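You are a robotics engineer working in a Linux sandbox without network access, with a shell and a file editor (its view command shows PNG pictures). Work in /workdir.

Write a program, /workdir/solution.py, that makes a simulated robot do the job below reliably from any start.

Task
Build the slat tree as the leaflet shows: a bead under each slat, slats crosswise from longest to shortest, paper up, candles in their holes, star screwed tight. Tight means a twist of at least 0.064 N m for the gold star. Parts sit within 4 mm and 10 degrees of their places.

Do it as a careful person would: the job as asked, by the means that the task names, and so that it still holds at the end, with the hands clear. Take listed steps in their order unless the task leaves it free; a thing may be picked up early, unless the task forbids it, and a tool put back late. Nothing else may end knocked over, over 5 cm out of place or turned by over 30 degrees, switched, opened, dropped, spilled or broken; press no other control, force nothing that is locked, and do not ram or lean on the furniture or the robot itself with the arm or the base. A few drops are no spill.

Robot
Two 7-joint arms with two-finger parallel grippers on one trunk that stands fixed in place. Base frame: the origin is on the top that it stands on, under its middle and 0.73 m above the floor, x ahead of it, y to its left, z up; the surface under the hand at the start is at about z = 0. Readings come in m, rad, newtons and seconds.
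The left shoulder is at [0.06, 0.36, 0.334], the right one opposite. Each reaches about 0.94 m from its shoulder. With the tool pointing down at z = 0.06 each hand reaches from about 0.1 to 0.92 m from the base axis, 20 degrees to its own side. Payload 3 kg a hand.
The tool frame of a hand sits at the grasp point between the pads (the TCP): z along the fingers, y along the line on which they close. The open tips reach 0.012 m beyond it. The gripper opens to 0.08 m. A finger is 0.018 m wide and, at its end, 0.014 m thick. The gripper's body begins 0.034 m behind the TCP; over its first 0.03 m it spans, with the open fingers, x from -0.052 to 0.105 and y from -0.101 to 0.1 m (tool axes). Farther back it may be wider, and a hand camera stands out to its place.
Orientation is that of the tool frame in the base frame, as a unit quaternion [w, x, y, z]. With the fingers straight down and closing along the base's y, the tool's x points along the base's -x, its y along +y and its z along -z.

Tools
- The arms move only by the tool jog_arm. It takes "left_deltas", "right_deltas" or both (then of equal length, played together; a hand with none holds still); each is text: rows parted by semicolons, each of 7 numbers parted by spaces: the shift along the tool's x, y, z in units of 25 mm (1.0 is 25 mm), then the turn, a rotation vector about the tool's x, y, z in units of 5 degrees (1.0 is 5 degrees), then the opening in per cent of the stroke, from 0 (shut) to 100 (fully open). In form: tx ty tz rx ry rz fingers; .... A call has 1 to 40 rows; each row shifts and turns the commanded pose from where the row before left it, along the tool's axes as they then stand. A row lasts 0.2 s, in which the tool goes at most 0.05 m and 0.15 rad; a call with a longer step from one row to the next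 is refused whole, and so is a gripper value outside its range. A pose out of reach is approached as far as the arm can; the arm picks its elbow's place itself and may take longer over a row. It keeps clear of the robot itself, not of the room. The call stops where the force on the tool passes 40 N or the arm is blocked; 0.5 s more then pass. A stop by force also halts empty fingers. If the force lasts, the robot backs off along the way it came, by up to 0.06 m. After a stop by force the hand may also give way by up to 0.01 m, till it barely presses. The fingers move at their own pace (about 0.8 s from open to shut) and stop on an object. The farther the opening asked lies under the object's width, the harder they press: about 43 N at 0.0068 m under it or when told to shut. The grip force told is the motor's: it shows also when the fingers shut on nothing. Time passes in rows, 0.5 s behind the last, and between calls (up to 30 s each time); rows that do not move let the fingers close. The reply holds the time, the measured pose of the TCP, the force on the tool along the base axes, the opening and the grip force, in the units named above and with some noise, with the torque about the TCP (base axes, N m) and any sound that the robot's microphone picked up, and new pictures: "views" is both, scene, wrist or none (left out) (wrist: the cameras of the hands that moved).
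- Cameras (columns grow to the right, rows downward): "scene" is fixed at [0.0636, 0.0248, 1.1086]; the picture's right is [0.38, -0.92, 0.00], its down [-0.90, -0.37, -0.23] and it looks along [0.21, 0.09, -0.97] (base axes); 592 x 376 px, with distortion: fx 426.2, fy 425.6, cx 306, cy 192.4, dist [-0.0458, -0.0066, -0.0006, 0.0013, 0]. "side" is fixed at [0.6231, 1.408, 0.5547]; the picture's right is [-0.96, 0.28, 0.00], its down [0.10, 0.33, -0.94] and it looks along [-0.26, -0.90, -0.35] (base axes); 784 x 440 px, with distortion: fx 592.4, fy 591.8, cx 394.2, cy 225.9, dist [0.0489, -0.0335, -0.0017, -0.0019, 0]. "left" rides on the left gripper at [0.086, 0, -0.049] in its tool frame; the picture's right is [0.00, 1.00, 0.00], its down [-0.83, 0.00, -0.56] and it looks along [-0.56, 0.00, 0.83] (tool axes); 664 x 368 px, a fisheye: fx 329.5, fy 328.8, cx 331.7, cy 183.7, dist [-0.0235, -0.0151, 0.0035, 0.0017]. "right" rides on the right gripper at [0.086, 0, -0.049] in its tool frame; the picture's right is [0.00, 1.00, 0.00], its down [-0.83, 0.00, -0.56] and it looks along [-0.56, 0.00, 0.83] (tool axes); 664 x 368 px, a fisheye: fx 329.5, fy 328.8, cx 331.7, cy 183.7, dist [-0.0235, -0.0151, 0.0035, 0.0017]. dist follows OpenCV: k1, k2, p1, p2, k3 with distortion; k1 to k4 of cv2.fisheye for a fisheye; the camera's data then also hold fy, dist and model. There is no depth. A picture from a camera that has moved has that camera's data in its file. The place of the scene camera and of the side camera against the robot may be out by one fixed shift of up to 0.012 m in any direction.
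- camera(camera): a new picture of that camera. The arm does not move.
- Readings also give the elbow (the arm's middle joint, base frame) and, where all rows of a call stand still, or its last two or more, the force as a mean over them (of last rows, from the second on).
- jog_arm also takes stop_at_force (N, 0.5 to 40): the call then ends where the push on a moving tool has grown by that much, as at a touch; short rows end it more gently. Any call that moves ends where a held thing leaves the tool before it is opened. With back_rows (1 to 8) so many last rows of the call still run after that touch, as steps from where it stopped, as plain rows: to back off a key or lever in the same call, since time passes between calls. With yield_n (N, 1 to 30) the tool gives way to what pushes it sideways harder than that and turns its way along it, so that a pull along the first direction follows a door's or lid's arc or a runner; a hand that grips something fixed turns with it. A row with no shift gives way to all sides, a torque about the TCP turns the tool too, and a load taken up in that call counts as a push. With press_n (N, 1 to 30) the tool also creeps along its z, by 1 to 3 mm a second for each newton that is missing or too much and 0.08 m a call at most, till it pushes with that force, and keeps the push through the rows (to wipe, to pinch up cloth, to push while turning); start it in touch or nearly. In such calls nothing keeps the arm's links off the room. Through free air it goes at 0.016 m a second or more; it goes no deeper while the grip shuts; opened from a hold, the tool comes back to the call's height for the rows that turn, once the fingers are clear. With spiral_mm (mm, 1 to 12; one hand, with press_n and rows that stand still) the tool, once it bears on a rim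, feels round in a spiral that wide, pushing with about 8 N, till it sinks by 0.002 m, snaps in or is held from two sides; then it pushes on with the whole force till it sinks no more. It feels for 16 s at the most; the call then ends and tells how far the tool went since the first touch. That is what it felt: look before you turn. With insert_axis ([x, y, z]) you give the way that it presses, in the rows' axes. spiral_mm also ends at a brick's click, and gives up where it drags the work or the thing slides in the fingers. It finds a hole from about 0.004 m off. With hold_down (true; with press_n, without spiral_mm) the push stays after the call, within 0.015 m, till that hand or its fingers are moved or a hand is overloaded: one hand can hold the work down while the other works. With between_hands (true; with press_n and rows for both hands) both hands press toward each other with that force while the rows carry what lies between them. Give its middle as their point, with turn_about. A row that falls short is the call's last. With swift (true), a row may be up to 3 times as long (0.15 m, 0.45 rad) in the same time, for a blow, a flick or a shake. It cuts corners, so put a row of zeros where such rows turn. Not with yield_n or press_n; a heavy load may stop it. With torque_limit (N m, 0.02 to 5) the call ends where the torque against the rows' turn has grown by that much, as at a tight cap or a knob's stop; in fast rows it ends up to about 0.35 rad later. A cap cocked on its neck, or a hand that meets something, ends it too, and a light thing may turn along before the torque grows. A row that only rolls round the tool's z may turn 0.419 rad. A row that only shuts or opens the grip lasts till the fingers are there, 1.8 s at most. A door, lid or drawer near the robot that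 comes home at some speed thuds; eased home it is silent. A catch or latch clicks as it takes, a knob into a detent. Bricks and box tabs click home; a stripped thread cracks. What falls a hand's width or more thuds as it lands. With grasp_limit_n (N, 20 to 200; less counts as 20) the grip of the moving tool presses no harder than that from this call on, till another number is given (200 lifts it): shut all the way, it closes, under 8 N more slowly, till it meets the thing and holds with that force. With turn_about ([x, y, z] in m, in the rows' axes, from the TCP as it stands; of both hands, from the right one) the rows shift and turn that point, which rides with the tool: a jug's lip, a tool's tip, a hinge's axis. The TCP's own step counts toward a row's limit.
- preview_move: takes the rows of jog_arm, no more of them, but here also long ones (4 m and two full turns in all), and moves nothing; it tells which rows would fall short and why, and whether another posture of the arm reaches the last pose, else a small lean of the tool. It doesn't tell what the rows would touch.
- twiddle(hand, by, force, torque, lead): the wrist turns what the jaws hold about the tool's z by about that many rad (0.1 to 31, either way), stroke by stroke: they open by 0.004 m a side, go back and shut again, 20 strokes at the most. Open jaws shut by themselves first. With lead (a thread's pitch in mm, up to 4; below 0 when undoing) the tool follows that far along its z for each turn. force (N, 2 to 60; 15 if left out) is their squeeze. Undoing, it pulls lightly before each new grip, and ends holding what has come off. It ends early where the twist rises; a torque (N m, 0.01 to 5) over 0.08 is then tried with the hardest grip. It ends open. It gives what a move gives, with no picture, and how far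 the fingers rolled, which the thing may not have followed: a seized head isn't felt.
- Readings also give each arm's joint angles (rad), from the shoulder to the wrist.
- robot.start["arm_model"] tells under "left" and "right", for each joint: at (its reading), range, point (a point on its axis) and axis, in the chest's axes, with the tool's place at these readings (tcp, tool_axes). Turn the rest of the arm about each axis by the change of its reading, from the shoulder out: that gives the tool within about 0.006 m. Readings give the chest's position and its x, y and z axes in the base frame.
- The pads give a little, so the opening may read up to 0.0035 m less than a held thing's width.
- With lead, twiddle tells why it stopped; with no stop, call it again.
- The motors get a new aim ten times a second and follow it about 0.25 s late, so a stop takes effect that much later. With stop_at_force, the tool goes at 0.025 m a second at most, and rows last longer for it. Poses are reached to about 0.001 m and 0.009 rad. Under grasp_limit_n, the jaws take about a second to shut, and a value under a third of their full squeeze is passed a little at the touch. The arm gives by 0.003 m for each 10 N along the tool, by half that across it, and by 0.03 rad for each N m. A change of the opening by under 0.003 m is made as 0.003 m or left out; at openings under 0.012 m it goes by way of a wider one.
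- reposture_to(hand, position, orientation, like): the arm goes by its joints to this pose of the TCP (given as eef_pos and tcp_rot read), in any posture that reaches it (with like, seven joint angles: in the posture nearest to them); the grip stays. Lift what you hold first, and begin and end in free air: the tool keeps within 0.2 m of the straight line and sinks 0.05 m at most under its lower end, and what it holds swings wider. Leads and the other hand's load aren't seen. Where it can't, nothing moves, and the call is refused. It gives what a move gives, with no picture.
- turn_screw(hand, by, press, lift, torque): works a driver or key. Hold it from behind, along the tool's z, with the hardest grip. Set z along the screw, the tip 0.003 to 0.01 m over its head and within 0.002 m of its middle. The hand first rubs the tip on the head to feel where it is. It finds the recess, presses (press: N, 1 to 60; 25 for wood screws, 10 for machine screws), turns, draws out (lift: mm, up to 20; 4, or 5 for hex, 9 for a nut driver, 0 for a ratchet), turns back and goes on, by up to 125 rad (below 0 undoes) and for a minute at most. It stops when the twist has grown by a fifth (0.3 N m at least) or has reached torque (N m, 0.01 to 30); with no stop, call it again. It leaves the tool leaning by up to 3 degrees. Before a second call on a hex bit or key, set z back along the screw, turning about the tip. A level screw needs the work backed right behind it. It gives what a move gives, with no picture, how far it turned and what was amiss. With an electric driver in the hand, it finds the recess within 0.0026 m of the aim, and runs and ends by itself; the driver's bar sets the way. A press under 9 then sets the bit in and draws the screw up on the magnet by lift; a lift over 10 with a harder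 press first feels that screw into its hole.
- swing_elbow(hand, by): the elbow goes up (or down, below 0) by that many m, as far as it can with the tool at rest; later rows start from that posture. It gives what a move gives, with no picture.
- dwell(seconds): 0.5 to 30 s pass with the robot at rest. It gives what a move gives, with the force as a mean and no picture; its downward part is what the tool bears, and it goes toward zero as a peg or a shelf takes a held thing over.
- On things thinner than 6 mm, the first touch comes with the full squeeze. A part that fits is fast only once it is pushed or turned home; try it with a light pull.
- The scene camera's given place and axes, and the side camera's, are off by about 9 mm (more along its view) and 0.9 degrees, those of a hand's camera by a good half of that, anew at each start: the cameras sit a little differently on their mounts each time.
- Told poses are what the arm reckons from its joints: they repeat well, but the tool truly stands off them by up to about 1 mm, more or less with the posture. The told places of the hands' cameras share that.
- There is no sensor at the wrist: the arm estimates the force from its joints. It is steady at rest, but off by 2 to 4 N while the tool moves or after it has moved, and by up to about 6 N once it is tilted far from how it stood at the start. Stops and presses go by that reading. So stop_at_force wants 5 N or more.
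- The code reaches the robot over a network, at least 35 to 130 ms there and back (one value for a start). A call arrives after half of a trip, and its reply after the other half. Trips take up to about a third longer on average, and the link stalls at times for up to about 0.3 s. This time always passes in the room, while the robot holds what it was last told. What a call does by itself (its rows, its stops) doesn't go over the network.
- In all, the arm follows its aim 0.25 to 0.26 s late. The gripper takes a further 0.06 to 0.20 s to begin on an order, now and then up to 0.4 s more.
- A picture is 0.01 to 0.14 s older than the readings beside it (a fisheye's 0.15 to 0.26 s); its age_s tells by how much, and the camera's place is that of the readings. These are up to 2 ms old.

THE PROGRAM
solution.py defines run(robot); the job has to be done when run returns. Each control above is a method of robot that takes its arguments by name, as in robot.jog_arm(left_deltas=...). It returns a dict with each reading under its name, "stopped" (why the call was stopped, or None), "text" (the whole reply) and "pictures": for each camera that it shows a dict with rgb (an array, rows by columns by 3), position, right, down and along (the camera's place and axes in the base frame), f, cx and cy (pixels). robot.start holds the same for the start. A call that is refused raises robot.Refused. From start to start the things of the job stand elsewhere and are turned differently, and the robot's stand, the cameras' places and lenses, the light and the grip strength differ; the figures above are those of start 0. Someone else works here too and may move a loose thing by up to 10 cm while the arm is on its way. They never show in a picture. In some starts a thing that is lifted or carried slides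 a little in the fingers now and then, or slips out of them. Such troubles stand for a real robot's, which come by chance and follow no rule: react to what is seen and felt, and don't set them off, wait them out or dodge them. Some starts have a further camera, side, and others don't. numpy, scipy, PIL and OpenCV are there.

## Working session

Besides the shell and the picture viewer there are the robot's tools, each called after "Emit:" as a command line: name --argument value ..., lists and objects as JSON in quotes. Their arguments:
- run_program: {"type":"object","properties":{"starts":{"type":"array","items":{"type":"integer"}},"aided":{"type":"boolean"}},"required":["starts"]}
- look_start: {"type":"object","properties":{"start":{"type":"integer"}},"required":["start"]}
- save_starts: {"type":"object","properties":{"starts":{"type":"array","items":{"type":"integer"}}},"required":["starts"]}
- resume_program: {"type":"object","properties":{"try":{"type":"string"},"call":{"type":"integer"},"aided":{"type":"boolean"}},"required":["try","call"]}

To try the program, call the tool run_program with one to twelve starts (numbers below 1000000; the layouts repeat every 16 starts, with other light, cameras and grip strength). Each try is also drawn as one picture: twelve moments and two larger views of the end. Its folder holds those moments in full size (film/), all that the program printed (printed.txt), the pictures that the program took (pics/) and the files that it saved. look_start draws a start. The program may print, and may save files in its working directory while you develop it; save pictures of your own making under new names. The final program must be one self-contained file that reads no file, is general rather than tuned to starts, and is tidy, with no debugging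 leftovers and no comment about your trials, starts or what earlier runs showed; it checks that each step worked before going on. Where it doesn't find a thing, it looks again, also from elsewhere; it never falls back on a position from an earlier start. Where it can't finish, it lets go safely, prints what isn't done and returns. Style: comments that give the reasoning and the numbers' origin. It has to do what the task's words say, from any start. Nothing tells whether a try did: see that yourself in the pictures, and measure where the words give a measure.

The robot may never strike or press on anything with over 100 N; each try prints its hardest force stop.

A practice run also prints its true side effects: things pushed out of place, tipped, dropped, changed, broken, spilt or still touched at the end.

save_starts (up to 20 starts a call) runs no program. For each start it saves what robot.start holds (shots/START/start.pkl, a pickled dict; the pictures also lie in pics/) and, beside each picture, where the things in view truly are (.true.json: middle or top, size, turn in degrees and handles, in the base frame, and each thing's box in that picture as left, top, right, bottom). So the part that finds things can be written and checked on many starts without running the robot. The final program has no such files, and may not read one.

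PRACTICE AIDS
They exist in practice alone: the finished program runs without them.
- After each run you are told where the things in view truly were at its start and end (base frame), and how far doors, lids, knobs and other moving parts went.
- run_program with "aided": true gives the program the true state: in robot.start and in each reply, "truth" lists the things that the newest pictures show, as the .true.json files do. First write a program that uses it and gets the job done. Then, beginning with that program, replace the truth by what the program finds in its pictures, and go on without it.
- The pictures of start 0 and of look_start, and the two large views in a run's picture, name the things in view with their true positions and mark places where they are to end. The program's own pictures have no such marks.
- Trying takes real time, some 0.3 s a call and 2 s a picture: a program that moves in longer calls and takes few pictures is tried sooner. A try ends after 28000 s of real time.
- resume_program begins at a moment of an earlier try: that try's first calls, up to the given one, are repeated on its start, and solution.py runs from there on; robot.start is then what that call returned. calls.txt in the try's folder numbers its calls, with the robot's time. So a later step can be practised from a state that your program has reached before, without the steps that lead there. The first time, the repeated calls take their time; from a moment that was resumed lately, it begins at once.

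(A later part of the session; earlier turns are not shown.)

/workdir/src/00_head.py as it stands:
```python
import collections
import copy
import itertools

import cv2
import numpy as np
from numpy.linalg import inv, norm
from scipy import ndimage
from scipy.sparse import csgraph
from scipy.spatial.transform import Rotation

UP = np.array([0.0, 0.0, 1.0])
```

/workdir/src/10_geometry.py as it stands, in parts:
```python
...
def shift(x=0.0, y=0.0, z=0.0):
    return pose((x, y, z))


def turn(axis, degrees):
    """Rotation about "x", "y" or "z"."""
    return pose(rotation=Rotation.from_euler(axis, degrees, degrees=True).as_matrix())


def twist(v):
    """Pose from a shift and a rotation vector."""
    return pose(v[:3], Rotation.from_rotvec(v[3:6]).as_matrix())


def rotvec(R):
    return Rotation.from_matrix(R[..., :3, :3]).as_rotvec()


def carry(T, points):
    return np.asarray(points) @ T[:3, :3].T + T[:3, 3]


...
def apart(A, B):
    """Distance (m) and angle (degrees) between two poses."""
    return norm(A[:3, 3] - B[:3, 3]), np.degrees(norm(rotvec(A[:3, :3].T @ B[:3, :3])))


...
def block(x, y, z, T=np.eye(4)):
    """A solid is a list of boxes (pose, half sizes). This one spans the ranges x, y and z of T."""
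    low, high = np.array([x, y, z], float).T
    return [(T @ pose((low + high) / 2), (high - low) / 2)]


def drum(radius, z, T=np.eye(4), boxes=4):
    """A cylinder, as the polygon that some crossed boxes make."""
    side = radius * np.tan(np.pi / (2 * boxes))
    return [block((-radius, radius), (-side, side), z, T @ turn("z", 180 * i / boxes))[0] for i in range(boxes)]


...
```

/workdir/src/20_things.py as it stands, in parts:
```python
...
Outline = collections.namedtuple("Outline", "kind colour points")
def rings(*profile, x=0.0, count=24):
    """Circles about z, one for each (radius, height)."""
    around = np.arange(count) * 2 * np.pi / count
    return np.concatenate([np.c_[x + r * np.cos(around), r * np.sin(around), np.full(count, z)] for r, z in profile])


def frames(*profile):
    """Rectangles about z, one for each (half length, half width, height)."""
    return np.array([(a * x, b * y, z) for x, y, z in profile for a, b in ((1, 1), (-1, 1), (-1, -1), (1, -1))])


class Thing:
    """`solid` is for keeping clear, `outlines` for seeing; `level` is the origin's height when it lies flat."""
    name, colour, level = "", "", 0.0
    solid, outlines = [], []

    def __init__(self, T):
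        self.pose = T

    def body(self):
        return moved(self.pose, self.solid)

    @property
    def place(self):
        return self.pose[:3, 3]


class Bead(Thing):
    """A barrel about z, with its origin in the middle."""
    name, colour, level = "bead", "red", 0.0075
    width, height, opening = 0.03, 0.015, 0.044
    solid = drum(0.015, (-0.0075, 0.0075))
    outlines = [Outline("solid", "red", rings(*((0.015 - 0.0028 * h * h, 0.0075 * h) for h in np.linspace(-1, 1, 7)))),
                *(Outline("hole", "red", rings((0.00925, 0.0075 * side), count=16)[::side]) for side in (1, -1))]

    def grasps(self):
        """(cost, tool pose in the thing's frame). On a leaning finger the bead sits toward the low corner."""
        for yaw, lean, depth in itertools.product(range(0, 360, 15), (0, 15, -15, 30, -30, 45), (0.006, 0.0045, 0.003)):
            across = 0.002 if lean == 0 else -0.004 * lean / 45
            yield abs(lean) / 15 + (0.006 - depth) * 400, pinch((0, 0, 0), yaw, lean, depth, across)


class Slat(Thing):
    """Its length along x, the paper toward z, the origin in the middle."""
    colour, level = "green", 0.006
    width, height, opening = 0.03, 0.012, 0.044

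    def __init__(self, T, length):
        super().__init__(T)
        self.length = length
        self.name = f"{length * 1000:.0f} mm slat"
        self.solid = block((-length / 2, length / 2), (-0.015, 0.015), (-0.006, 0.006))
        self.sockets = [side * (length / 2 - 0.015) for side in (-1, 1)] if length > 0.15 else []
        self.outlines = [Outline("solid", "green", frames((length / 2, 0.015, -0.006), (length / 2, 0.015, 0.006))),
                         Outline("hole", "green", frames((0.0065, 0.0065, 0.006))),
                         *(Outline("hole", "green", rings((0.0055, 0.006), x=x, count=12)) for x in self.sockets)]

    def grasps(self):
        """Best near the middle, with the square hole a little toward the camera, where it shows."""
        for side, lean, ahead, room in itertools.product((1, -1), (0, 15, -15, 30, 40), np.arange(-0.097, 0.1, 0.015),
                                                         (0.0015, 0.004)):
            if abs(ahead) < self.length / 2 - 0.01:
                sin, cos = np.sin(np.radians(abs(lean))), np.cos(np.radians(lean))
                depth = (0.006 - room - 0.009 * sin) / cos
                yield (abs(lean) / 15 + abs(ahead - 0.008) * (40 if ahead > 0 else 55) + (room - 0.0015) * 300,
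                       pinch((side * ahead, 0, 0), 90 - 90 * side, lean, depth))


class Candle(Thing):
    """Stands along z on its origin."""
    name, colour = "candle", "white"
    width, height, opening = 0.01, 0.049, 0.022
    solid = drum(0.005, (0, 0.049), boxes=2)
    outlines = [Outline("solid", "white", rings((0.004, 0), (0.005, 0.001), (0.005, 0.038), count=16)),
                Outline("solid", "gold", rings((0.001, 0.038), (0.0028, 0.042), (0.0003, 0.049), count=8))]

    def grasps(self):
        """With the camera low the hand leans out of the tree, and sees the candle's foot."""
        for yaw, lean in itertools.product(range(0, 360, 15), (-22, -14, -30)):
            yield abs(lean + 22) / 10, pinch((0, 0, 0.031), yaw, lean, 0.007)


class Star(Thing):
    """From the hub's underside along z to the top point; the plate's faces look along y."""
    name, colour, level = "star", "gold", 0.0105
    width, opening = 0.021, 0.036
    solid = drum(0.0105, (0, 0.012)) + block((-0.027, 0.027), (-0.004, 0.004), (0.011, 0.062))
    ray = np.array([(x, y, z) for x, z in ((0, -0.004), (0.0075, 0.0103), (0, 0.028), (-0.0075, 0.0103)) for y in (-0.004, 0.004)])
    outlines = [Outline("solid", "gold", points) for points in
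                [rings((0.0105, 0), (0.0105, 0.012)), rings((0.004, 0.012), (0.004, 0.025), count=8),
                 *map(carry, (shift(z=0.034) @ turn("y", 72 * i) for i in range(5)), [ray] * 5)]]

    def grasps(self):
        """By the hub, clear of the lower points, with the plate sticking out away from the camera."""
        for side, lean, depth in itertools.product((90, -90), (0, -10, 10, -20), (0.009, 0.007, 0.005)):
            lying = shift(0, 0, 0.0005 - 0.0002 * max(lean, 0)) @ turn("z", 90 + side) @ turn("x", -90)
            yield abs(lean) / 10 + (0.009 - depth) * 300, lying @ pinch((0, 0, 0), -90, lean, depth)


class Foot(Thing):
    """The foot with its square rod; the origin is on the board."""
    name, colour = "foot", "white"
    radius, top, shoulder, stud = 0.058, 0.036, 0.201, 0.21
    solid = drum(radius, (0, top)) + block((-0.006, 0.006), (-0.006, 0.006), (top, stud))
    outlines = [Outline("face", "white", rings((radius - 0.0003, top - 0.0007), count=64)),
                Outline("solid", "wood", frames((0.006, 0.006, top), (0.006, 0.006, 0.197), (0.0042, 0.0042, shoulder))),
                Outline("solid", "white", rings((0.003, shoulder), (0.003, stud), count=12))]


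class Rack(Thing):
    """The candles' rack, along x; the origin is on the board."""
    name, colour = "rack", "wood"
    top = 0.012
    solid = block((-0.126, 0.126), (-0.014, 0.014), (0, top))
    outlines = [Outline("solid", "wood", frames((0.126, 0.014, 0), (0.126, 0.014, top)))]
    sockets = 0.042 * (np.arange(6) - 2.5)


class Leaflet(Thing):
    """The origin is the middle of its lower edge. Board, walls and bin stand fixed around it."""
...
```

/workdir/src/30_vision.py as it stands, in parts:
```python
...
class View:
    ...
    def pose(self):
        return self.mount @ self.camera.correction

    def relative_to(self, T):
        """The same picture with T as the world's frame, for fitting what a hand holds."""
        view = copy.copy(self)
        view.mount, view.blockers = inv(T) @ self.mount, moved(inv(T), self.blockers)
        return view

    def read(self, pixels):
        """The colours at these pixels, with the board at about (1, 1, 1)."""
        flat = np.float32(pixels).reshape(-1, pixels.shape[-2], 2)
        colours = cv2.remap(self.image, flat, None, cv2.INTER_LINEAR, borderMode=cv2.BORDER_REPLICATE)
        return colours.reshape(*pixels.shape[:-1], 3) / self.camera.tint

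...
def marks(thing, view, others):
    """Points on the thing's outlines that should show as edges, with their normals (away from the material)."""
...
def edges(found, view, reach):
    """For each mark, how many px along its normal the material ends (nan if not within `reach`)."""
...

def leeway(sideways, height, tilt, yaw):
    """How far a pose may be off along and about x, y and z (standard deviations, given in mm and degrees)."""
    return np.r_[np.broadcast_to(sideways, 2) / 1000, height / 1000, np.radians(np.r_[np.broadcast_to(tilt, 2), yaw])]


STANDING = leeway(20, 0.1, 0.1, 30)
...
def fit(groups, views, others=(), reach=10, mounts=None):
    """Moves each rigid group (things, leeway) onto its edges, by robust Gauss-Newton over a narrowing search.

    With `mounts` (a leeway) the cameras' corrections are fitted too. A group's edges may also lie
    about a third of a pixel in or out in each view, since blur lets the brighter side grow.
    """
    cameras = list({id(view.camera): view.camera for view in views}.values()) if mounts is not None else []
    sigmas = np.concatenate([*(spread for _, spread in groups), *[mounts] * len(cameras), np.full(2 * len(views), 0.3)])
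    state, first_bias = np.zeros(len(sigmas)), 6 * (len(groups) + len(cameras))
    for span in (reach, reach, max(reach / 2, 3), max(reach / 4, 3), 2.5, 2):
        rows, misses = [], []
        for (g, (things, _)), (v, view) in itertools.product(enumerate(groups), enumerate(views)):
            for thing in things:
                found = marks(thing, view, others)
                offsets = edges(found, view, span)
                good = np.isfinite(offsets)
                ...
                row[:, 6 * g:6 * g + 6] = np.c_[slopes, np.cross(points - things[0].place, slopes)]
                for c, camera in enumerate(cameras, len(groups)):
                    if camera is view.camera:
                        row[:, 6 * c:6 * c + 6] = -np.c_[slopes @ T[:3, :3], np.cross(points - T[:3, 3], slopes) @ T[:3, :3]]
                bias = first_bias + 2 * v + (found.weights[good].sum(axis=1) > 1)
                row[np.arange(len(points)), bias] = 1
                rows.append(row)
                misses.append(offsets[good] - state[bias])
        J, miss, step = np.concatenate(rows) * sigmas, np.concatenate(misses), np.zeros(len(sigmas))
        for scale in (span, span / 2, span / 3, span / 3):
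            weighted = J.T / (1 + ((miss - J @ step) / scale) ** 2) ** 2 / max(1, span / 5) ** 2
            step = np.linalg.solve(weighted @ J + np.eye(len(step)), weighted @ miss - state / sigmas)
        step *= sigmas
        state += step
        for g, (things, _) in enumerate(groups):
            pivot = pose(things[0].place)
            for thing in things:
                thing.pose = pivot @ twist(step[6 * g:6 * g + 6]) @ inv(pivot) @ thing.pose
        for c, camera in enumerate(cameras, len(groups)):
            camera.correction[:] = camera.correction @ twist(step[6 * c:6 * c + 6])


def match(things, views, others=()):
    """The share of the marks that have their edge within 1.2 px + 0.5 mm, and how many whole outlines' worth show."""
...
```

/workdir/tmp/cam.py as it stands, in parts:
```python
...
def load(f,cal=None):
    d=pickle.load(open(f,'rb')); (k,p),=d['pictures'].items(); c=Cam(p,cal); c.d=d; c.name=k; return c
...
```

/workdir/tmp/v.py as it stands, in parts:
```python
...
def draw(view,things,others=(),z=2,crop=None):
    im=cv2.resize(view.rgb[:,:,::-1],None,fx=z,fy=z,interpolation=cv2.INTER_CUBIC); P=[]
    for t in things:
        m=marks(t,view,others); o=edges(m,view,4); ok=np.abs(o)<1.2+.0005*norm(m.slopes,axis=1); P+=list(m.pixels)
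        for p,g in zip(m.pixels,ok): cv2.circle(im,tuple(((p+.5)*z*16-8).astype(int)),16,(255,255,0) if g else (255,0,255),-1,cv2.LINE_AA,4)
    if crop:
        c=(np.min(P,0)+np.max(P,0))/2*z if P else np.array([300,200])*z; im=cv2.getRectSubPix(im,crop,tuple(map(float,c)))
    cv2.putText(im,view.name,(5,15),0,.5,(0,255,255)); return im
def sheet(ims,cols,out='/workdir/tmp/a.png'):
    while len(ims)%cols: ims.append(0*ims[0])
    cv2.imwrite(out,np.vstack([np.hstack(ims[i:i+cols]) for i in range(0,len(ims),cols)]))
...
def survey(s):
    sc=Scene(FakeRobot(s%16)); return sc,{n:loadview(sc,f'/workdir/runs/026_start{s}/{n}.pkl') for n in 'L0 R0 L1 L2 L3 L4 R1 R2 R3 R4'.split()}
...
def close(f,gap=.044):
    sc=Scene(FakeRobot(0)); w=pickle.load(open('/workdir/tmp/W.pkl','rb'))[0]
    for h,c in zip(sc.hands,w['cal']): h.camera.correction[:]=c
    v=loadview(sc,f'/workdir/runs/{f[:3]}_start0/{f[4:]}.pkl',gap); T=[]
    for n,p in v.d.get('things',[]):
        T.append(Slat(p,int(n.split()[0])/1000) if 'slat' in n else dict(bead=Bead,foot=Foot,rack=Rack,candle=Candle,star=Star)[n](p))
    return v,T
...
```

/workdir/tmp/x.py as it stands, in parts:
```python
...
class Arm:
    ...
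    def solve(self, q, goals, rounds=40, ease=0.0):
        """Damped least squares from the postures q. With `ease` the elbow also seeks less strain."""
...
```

View /workdir/tmp/a.png

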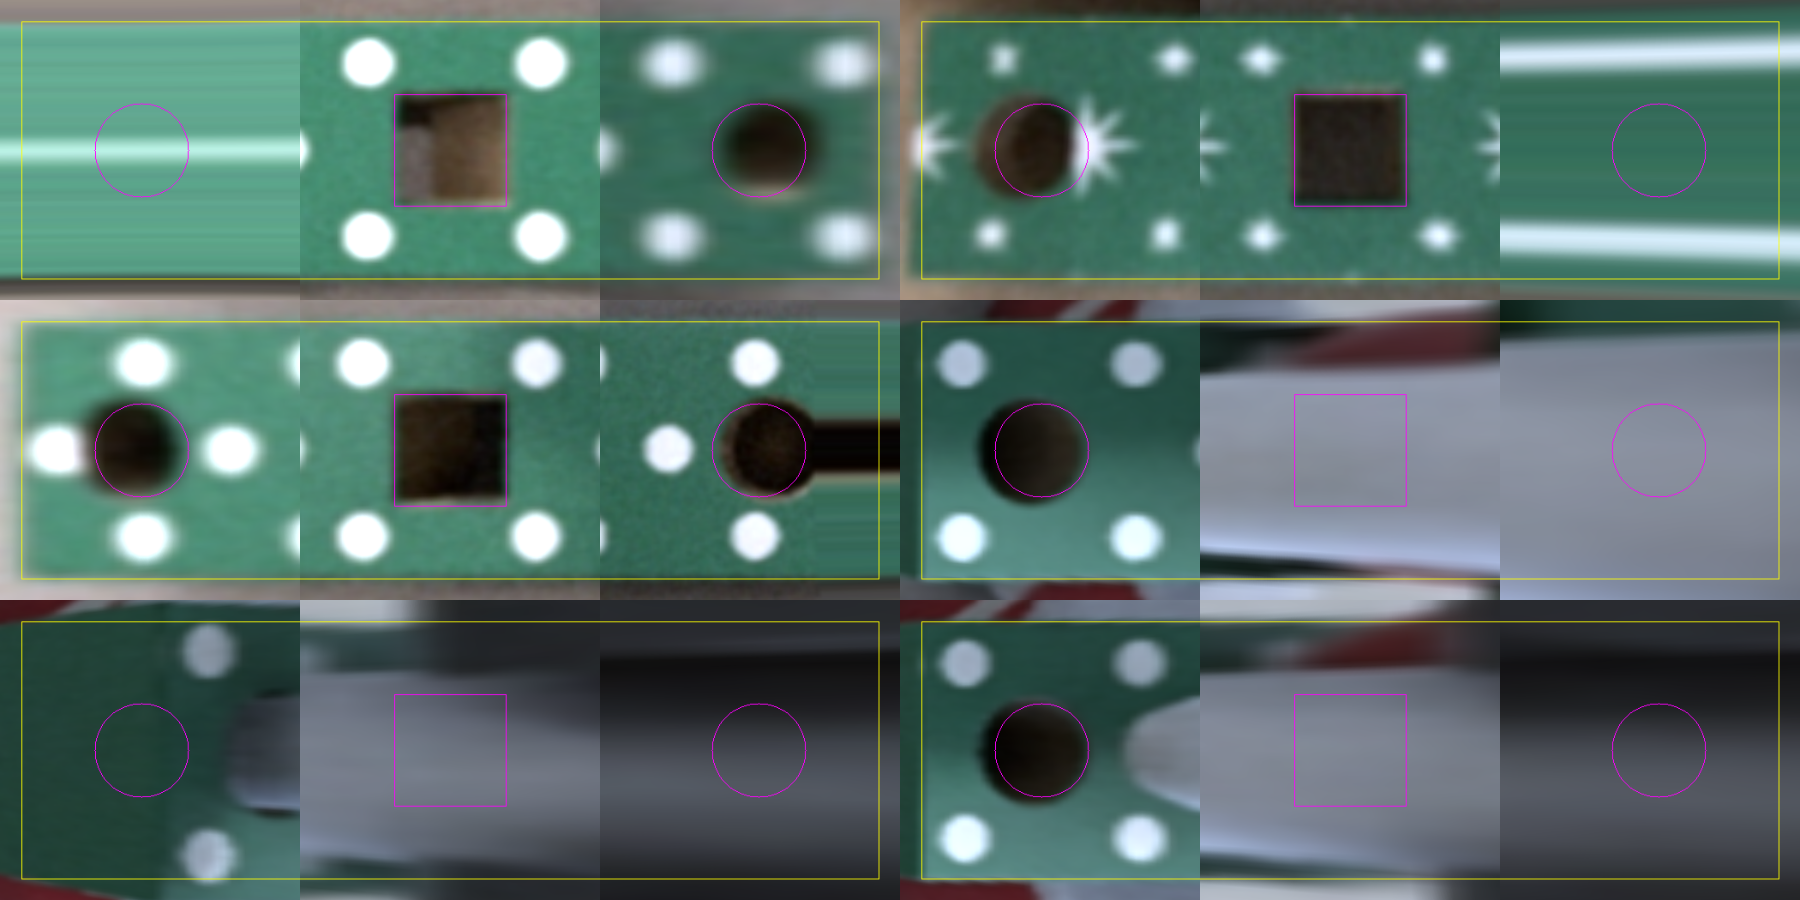

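```bash
cd /workdir && python - <<'E'
s=open('src/20_things.py').read()
s=s.replace('length / 2 - 0.015) for side','length / 2 - 0.013) for side').replace('rings((0.0055, 0.006), x=x, count=12)','rings((0.0058, 0.006), x=x, count=16)').replace('frames((0.0065, 0.0065, 0.006))','frames((0.0064, 0.0064, 0.006))')
s=s.replace('radius, top, shoulder, stud = 0.058, 0.036, 0.201, 0.21','radius, top, shoulder, stud = 0.058, 0.036, 0.201, 0.209')
open('src/20_things.py','w').write(s)
E
cat > tmp/v4.py <<'E'
exec(open('/workdir/tmp/v.py').read())
ims=[]
def show(v,t,T,z,crop=(480,400)): ims.append(draw(v,t,T,z=z,crop=crop))
for f,gap,z in (('015/st_a',.036,3),('015/st_b',.0207,2),('015/h1',.024,3),('016/k1',.04,2.5),('016/k3',.04,4),('016/s1l',.04,3)):
    v,T=close(f,gap); s=T[-1]; p0=s.pose.copy(); fit([([s],leeway(4,4,8,8))],[v],T,reach=14); print(f,(s.place-p0[:3,3])*1000,apart(s.pose,p0)[1],match([s],[v],T)); show(v,[s],T,z)
for f,k,gap,z in (('008/b0_a',2,.044,4),('008/b0_b',2,.029,2.5),('012/b3_a',5,.044,4),('013/c0_a',14,.022,3),('013/c0_b',14,.0099,2.5),('008/b0_c',0,.029,2)):
    v,T=close(f,gap); s=T[k]; p0=s.pose.copy(); fit([([s],leeway(4,4,8,8) if k else STANDING)],[v],T,reach=14); print(f,s.name,(s.place-p0[:3,3])*1000,apart(s.pose,p0)[1],match([s],[v],T)); show(v,[s],T,z)
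sheet(ims,4)
E
python tmp/v4.py
```

```text
015/st_a [ 0.22 -0.54 -1.5 ] 1.2915948083478752 Match(share=np.float64(0.8735632183908046), seen=np.float64(1.0))
015/st_b [2.1  0.41 1.52] 2.096215736196472 Match(share=np.float64(0.8461538461538461), seen=np.float64(0.25))
015/h1 [ -4.62 -10.05   4.64] 2.061688825245913 Match(share=np.float64(0.8048780487804879), seen=np.float64(1.0))
016/k1 [-0.28  1.22  0.16] 2.52041951153179 Match(share=np.float64(0.8571428571428571), seen=np.float64(1.0))
016/k3 [-0.08  0.77  0.08] 2.5782973743146145 Match(share=np.float64(0.8255813953488372), seen=np.float64(1.0))
016/s1l [2.06 0.86 0.68] 1.9122631886565895 Match(share=np.float64(0.7604166666666666), seen=np.float64(1.0))
008/b0_a bead [-0.66  0.5   2.41] 2.1050652112955337 Match(share=np.float64(0.9714285714285714), seen=np.float64(1.0))
008/b0_b bead [-0.09  1.08  1.92] 1.4122277387153126 Match(share=np.float64(0.9047619047619048), seen=np.float64(0.9534883720930233))
012/b3_a bead [-0.8  -0.35  2.48] 4.040304006877153 Match(share=np.float64(0.9761904761904762), seen=np.float64(1.0))
013/c0_a candle [-3.18 -4.35  0.63] 3.273278739937477 Match(share=np.float64(0.8695652173913043), seen=np.float64(0.7719298245614035))
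013/c0_b candle [-1.57 -2.29  2.45] 13.336688877774614 Match(share=np.float64(0.890625), seen=np.float64(0.9393939393939394))
008/b0_c foot [-1.3  -0.41  0.01] 0.9420102048339588 Match(share=np.float64(0.9152542372881356), seen=np.float64(1.0))
```

View /workdir/tmp/a.png

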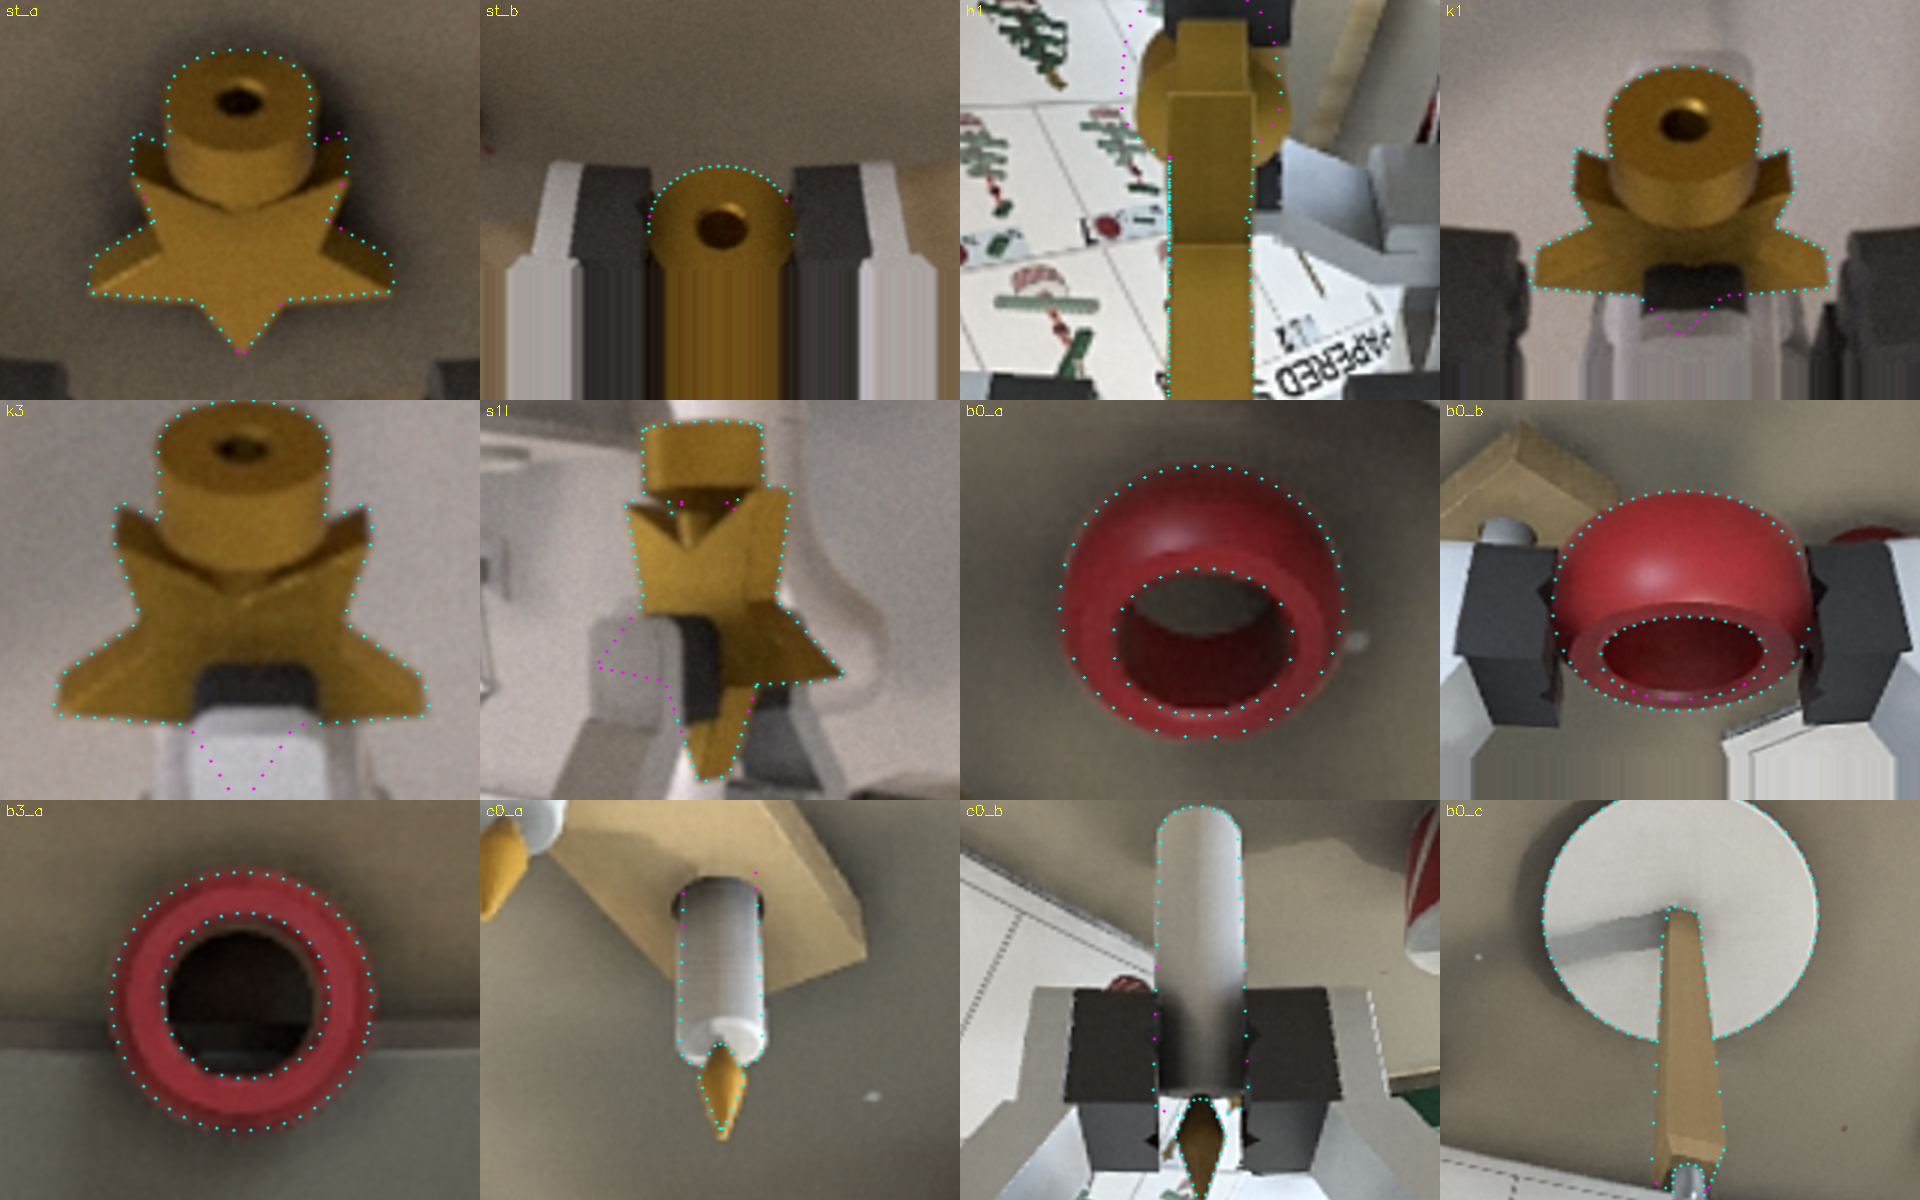

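```bash
cd /workdir && cat >> tmp/v.py <<'E'
def tune(build,x0,cases,rounds=6,reach=4):
    """cases: (thing, leeway, views, others). joint GN on dims (mm) + poses"""
    x=np.array(x0,float); base=[c[0].pose.copy() for c in cases]
    for it in range(rounds):
        rows=[];miss=[];n=len(x)+6*len(cases); prior=np.zeros(n); pr=np.zeros(n); pr[:len(x)]=1/1.5**2; prior[:len(x)]=x-x0
        for i,(t,lw,views,oth) in enumerate(cases):
            sl=slice(len(x)+6*i,len(x)+6*i+6); pr[sl]=1/lw**2; prior[sl]=np.r_[t.place-base[i][:3,3],rotvec(t.pose@inv(base[i]))]
            for v in views:
                t.outlines=build(*x/1000); m=marks(t,v,oth); o=edges(m,v,reach if it>1 else 2*reach); g=np.isfinite(o)
                if g.sum()<3: continue
                J=np.zeros((len(o),n)); J[:,sl]=np.c_[m.slopes,np.cross(m.points-t.place,m.slopes)]
                for k in range(len(x)):
                    y=x.copy(); y[k]+=.02; t.outlines=build(*y/1000); m2=marks(t,v,oth)
                    if not len(m2.pixels): continue
                    j=norm(m.pixels[:,None]-m2.pixels,axis=2).argmin(1); d=((m2.pixels[j]-m.pixels)*m.normals).sum(1); J[:,k]=np.where(norm(m2.pixels[j]-m.pixels,axis=1)<.4,d/.02,0)
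                rows.append(J[g]); miss.append(o[g])
        J=np.concatenate(rows); r=np.concatenate(miss); step=np.zeros(n)
        for s in (4,2,1,1):
            Wt=J.T/(1+((r-J@step)/s)**2)**2; H=Wt@J+np.diag(pr); step=np.linalg.solve(H,Wt@r-pr*prior)
        x+=step[:len(x)]
        for i,(t,*_) in enumerate(cases): P=pose(t.place); t.pose=P@twist(step[len(x)+6*i:][:6])@inv(P)@t.pose; t.outlines=build(*x/1000)
    print(x,'+-',np.sqrt(np.diag(inv(H))[:len(x)]),'mad %.2f'%np.median(abs(r))); 
    for c,b in zip(cases,base): print('   ',c[2][0].name,(c[0].place-b[:3,3])*1000,'%.1f'%apart(c[0].pose,b)[1],'%.2f'%match([c[0]],c[2],c[3]).share)
    return x
E
cat > tmp/v4.py <<'E'
exec(open('/workdir/tmp/v.py').read())
ims=[]
def bead(drop,hole,p): return [Outline("solid", "red", rings(*((0.015 - drop * abs(h)**(p*1000), 0.0075 * h) for h in np.linspace(-1, 1, 7)),count=32)),*(Outline("hole", "red", rings((hole, 0.0075 * side), count=24)[::side]) for side in (1, -1))]
C=[]
for f,k,gap in (('008/b0_a',2,.044),('008/b0_b',2,.029),('008/b1_a',3,.044),('008/b1_b',3,.029),('012/b2_a',4,.044),('012/b2_b',4,.029),('012/b3_a',5,.044),('013/b5_a',7,.044),('013/b5_b',7,.029)):
    v,T=close(f,gap); fit([([T[k]],leeway(4,4,8,8))],[v],T,reach=14); C.append((T[k],leeway(4,4,2,1),[v],T))
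tune(bead,[2.8,9.25,2],C)
def star(hr,hh,c,R,r,t,neck):
    a=np.radians(36); ray=np.array([(x,y,z) for x,z in ((0,-.004),(r*np.sin(a),r*np.cos(a)),(0,R),(-r*np.sin(a),r*np.cos(a))) for y in (-t,t)])
    return [Outline("solid","gold",p) for p in [rings((hr,0),(hr,hh)),rings((neck,hh),(neck,c-r),count=8),*[carry(shift(z=c)@turn('y',72*i),ray) for i in range(5)]]]+[Outline('hole','gold',rings((.0033,0),count=12)[::-1])]
C=[]
for fs,gap in ((['015/st_a'],.036),(['016/k0','016/k1','016/k2','016/k3'],.04),(['016/s1l'],.04)):
    VT=[close(f,gap) for f in fs]; V=[v for v,_ in VT]; T=VT[-1][1]; fit([([T[-1]],leeway(4,4,8,8))],V,T,reach=14); C.append((T[-1],leeway(4,4,3,3),V,T))
tune(star,[10.5,12,34,28,12.7,4,4],C)
for t,_,V,T in C: ims.append(draw(V[-1],[t],T,z=4,crop=(480,480)))
def candle(r,ch,top,fr,fz,tip):
    return [Outline("solid","white",rings((r-ch,0),(r,ch),(r,top),count=24)),Outline("solid","gold",rings((.0012,top),(fr,fz),(.0003,tip),count=12))]
C=[]
for fs,gap in ((['013/c0_a'],.022),(['013/c0_b'],.0099),(['013/c0_c'],.0099),(['013/c0_e0'],.0099),(['013/c0_e1'],.0099)):
    VT=[close(f,gap) for f in fs]; V=[v for v,_ in VT]; T=VT[-1][1]; fit([([T[14]],leeway(4,.5,1,1))],V,T,reach=14); C.append((T[14],leeway(4,.5,1,1),V,T))
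tune(candle,[5.2,1,38,2.8,42,49],C)
for t,_,V,T in C: ims.append(draw(V[-1],[t],T,z=2.5,crop=(480,480)))
sheet(ims,4)
E
python tmp/v4.py
```

```text
[2.65 9.06 4.5 ] +- [0.12 0.06 0.36] mad 0.32
    b0_a [ 1.93 -1.82 -3.48] 1.7 0.97
    b0_b [ 0.88 -0.89 -0.81] 0.7 0.96
    b1_a [ 2.17  1.27 -3.61] 1.2 0.97
    b1_b [ 1.1   0.73 -0.87] 0.7 0.93
    b2_a [ 2.19 -1.22 -3.  ] 2.3 0.97
    b2_b [ 0.64 -0.34 -0.28] 1.4 0.89
    b3_a [ 0.6   0.   -0.95] 0.8 0.95
    b5_a [ 1.39  1.5  -2.72] 1.2 0.97
    b5_b [ 0.94  1.09 -0.92] 0.8 0.95
[10.93 11.97 34.15 27.57 12.81  4.18  5.08] +- [0.06 0.57 0.21 0.1  0.21 0.09 0.51] mad 0.28
    st_a [0.34 0.28 2.34] 2.9 0.90
    k0 [-0.08  0.15  0.6 ] 1.4 0.90
    s1l [-0.09 -0.14  0.07] 0.5 0.80
[ 5.61  1.78 37.19  2.69 42.04 49.48] +- [0.05 0.34 0.19 0.09 0.34 0.39] mad 0.31
    c0_a [ 0.56  0.41 -0.13] 0.4 0.96
    c0_b [-0.4  -0.64  0.36] 0.3 0.84
    c0_c [-0.1   0.33 -0.28] 0.4 0.87
    c0_e0 [-0.04 -0.42  0.19] 0.4 0.88
    c0_e1 [-0.06  0.05 -0.08] 0.3 0.81
```

View /workdir/tmp/a.png

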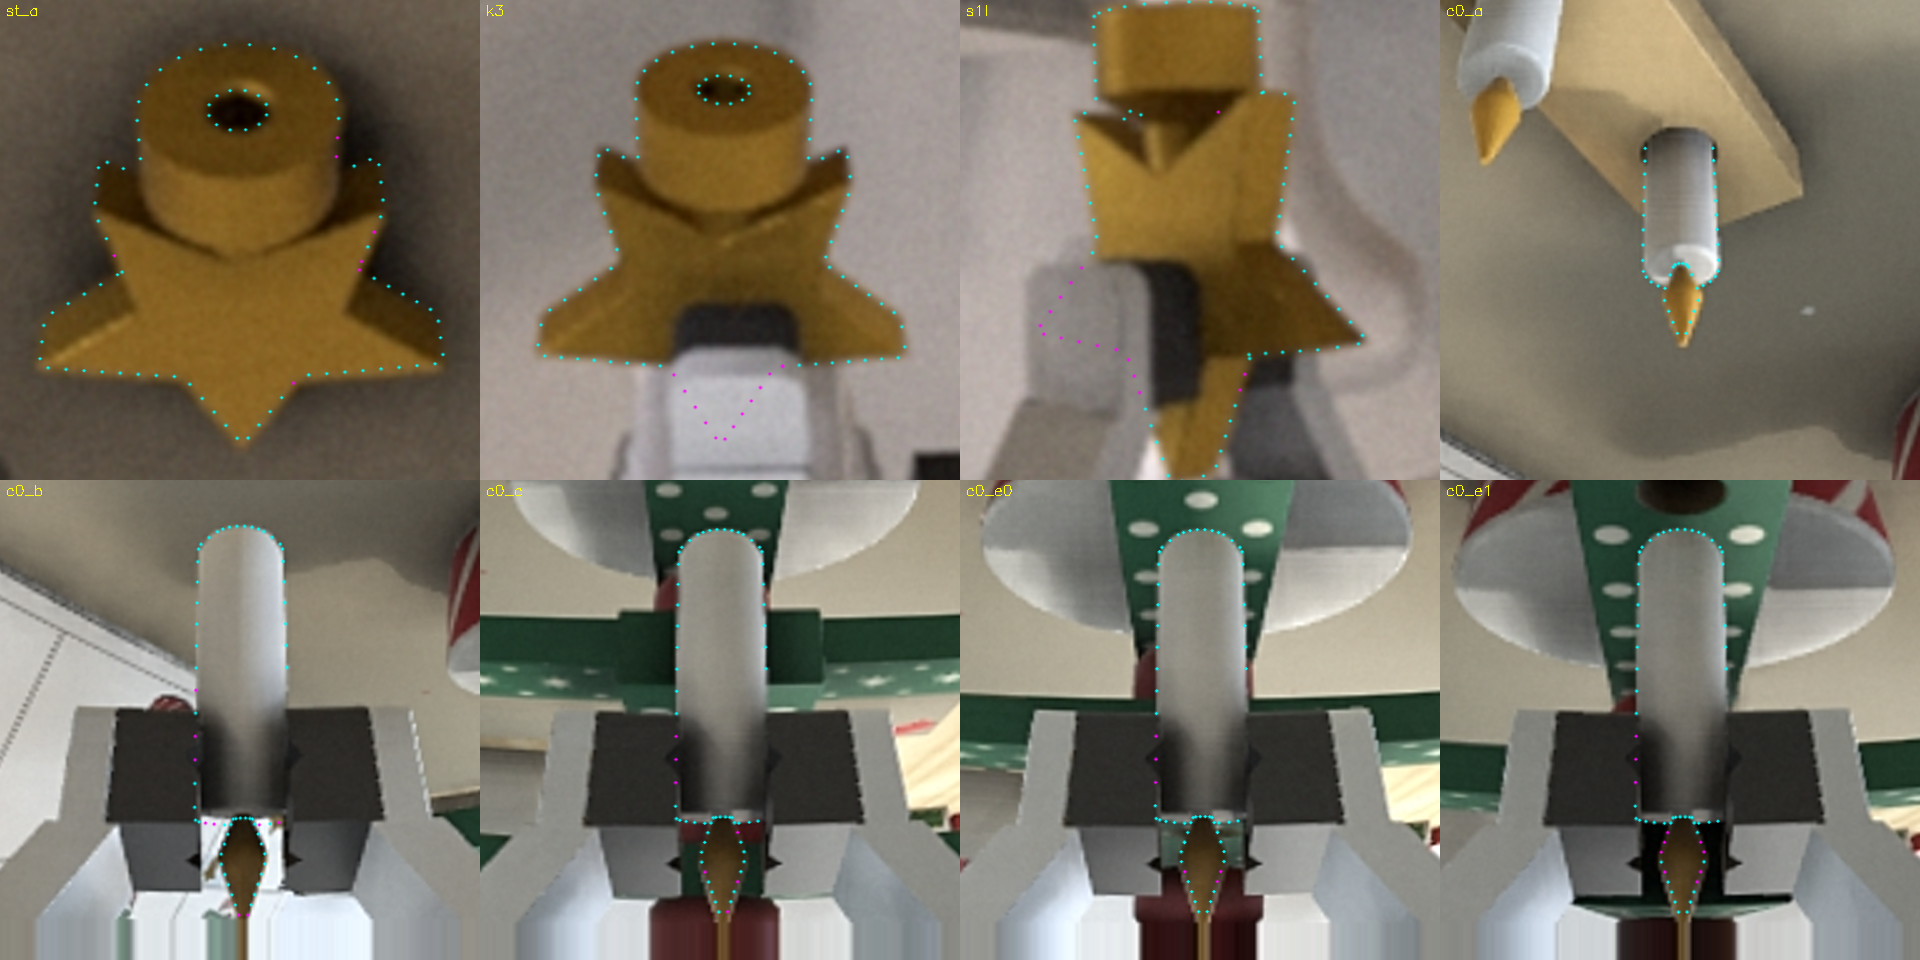

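```bash
cd /workdir
python - <<'E'
s=open('src/20_things.py').read()
s=s.replace('''    """`solid` is for keeping clear, `outlines` for seeing; `level` is the origin's height when it lies flat."""
    name, colour, level = "", "", 0.0
    solid, outlines = [], []

    def __init__(self, T):
        self.pose = T
''','''    """`solid` is for keeping clear, `outlines` for seeing, `rests` are the ways it can lie on a flat top."""
    name, colour, solid, outlines = "", "", [], []
    rests, yaws = [np.eye(4)], range(0, 180, 5)

    def __init__(self, T=None):
        self.pose = T
''')
s=s.replace('''    name, colour, level = "bead", "red", 0.0075
''','''    name, colour = "bead", "red"
    rests, yaws = [shift(z=0.0075), shift(z=0.015) @ turn("x", 90)], range(0, 180, 30)
''')
s=s.replace('''rings(*((0.015 - 0.0028 * h * h, 0.0075 * h) for h in np.linspace(-1, 1, 7)))),''','''rings(*((0.015 - 0.0026 * abs(h) ** 3.5, 0.0075 * h) for h in np.linspace(-1, 1, 7)))),''').replace('rings((0.00925, 0.0075 * side), count=16)','rings((0.0091, 0.0075 * side))')
s=s.replace('''    colour, level = "green", 0.006
''','''    colour = "green"
    rests = [shift(z=0.006), shift(z=0.015) @ turn("x", 90)]
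''').replace('''    def __init__(self, T, length):
        super().__init__(T)''','''    def __init__(self, T, length):
        super().__init__(T)''')
s=s.replace('''    width, height, opening = 0.01, 0.049, 0.022
    solid = drum(0.005, (0, 0.049), boxes=2)
    outlines = [Outline("solid", "white", rings((0.004, 0), (0.005, 0.001), (0.005, 0.038), count=16)),
                Outline("solid", "gold", rings((0.001, 0.038), (0.0028, 0.042), (0.0003, 0.049), count=8))]''','''    rests, yaws = [shift(z=0.0055) @ turn("y", 90), np.eye(4)], range(0, 360, 15)
    width, height, opening = 0.011, 0.049, 0.022
    solid = drum(0.0055, (0, 0.037), boxes=2) + drum(0.002, (0.037, 0.049), boxes=2)
    outlines = [Outline("solid", "white", rings((0.0039, 0), (0.0055, 0.0016), (0.0055, 0.0371))),
                Outline("solid", "gold", rings((0.0012, 0.0371), (0.0027, 0.042), (0.0003, 0.0493), count=12))]''')
s=s.replace('''    name, colour, level = "star", "gold", 0.0105
    width, opening = 0.021, 0.036
    solid = drum(0.0105, (0, 0.012)) + block((-0.027, 0.027), (-0.004, 0.004), (0.011, 0.062))
    ray = np.array([(x, y, z) for x, z in ((0, -0.004), (0.0075, 0.0103), (0, 0.028), (-0.0075, 0.0103)) for y in (-0.004, 0.004)])
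    outlines = [Outline("solid", "gold", points) for points in
                [rings((0.0105, 0), (0.0105, 0.012)), rings((0.004, 0.012), (0.004, 0.025), count=8),
                 *map(carry, (shift(z=0.034) @ turn("y", 72 * i) for i in range(5)), [ray] * 5)]]
''','''    name, colour = "star", "gold"
    rests, yaws = [shift(z=0.012) @ turn("x", 97)], range(0, 360, 8)
    width, opening = 0.022, 0.036
    solid = drum(0.011, (0, 0.012)) + block((-0.027, 0.027), (-0.0042, 0.0042), (0.011, 0.062))
    ray = np.array([(x, y, z) for x, z in ((0, -0.004), (0.0075, 0.0103), (0, 0.0276), (-0.0075, 0.0103))
                    for y in (-0.0042, 0.0042)])
    outlines = [Outline("solid", "gold", points) for points in
                [rings((0.0109, 0), (0.0109, 0.012)), rings((0.005, 0.012), (0.004, 0.022), count=8),
                 *map(carry, (shift(z=0.0341) @ turn("y", 72 * i) for i in range(5)), [ray] * 5)]]
    outlines.append(Outline("hole", "gold", rings((0.0033, 0), count=12)[::-1]))
''')
s=s.replace('''    name, colour = "foot", "white"
''','''    name, colour, yaws = "foot", "white", [0]
''')
s=s.replace('''    top = 0.012
    solid = block((-0.126, 0.126), (-0.014, 0.014), (0, top))
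    outlines = [Outline("solid", "wood", frames((0.126, 0.014, 0), (0.126, 0.014, top)))]''','''    top = 0.015
    solid = block((-0.125, 0.125), (-0.014, 0.014), (0, top))
    outlines = [Outline("solid", "wood", frames((0.125, 0.014, 0), (0.125, 0.014, top)))]''')
open('src/20_things.py','w').write(s)

s=open('src/30_vision.py').read()
a=s.index('    def relative_to'); b=s.index('    def read(')
s=s[:a]+s[b:]
s=s.replace('''def leeway(sideways, height, tilt, yaw):
    """How far a pose may be off along and about x, y and z (standard deviations, given in mm and degrees)."""
    return np.r_[np.broadcast_to(sideways, 2) / 1000, height / 1000, np.radians(np.r_[np.broadcast_to(tilt, 2), yaw])]
''','''def leeway(sideways, height, tilt, yaw, T=np.eye(4)):
    """How far a pose may be off along and about T's x, y and z: standard deviations in mm and degrees."""
    shifts, turns = np.r_[np.broadcast_to(sideways, 2), height] / 1000, np.radians(np.r_[np.broadcast_to(tilt, 2), yaw])
    return block_diag(T[:3, :3] * shifts, T[:3, :3] * turns)
''')
s=s.replace("sigmas = np.concatenate([*(spread for _, spread in groups), *[mounts] * len(cameras), np.full(2 * len(views), 0.3)])","sigmas = block_diag(*(spread for _, spread in groups), *[mounts] * len(cameras), 0.3 * np.eye(2 * len(views)))")
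s=s.replace("np.concatenate(rows) * sigmas,","np.concatenate(rows) @ sigmas,").replace("weighted @ miss - state / sigmas)","weighted @ miss - np.linalg.solve(sigmas, state))").replace("        step *= sigmas\n","        step = sigmas @ step\n")
open('src/30_vision.py','w').write(s)
s=open('src/00_head.py').read().replace('from scipy.sparse','from scipy.linalg import block_diag\nfrom scipy.sparse'); open('src/00_head.py','w').write(s)
s=open('tmp/v2.py').read().replace('x.level','x.rests[0][2,3]'); open('tmp/v2.py','w').write(s)
E
cat > tmp/v4.py <<'E'
exec(open('/workdir/tmp/v.py').read())
W=pickle.load(open('tmp/W.pkl','rb')); C=[]
for s in (0,17,51,68):
    sc,V=survey(s); w=W[s]; views=list(V.values())
    for h,c in zip(sc.hands,w['cal']): h.camera.correction[:]=c
    T=[Leaflet(w['lf']),Foot(w['foot']),Rack(w['rack'])]+[Candle(w['rack']@shift(x,0,.0005)) for x in Rack.sockets]
    C.append((T[2],STANDING,views,T))
tune(lambda l,w,h:[Outline("solid","wood",frames((l,w,0),(l,w,h)))],[125,14.5,14],C)
def leaf(w,l,a,t): return [Outline("face","white",carry(turn('y',a*1000)@shift(-t,0,l/2)@turn("y",-90),frames((l/2,w,0))))]
tune(leaf,[210,304,30,0],[(c[3][0],STANDING,c[2],c[3]) for c in C],rounds=8)
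v,T=close('013/c0_a',.022); ims=[]
T[1].pose=W[0]['rack']; 
for x,c in zip(Rack.sockets[::-1],T[14:20]): c.pose=T[1].pose@shift(x,0,.0005)
ims.append(draw(v,[T[1]]+T[14:20],T,z=2)); sheet(ims,1)
E
python tmp/v2.py >/dev/null; python tmp/v4.py
```

```text
<string>:68: RuntimeWarning: divide by zero encountered in divide
Traceback (most recent call last):
  File "/workdir/tmp/v4.py", line 8, in <module>
    tune(lambda l,w,h:[Outline("solid","wood",frames((l,w,0),(l,w,h)))],[125,14.5,14],C)
    ~~~~^^^^^^^^^^^^^^^^^^^^^^^^^^^^^^^^^^^^^^^^^^^^^^^^^^^^^^^^^^^^^^^^^^^^^^^^^^^^^^^^
  File "<string>", line 68, in tune
ValueError: could not broadcast input array from shape (6,6) into shape (6,)
```

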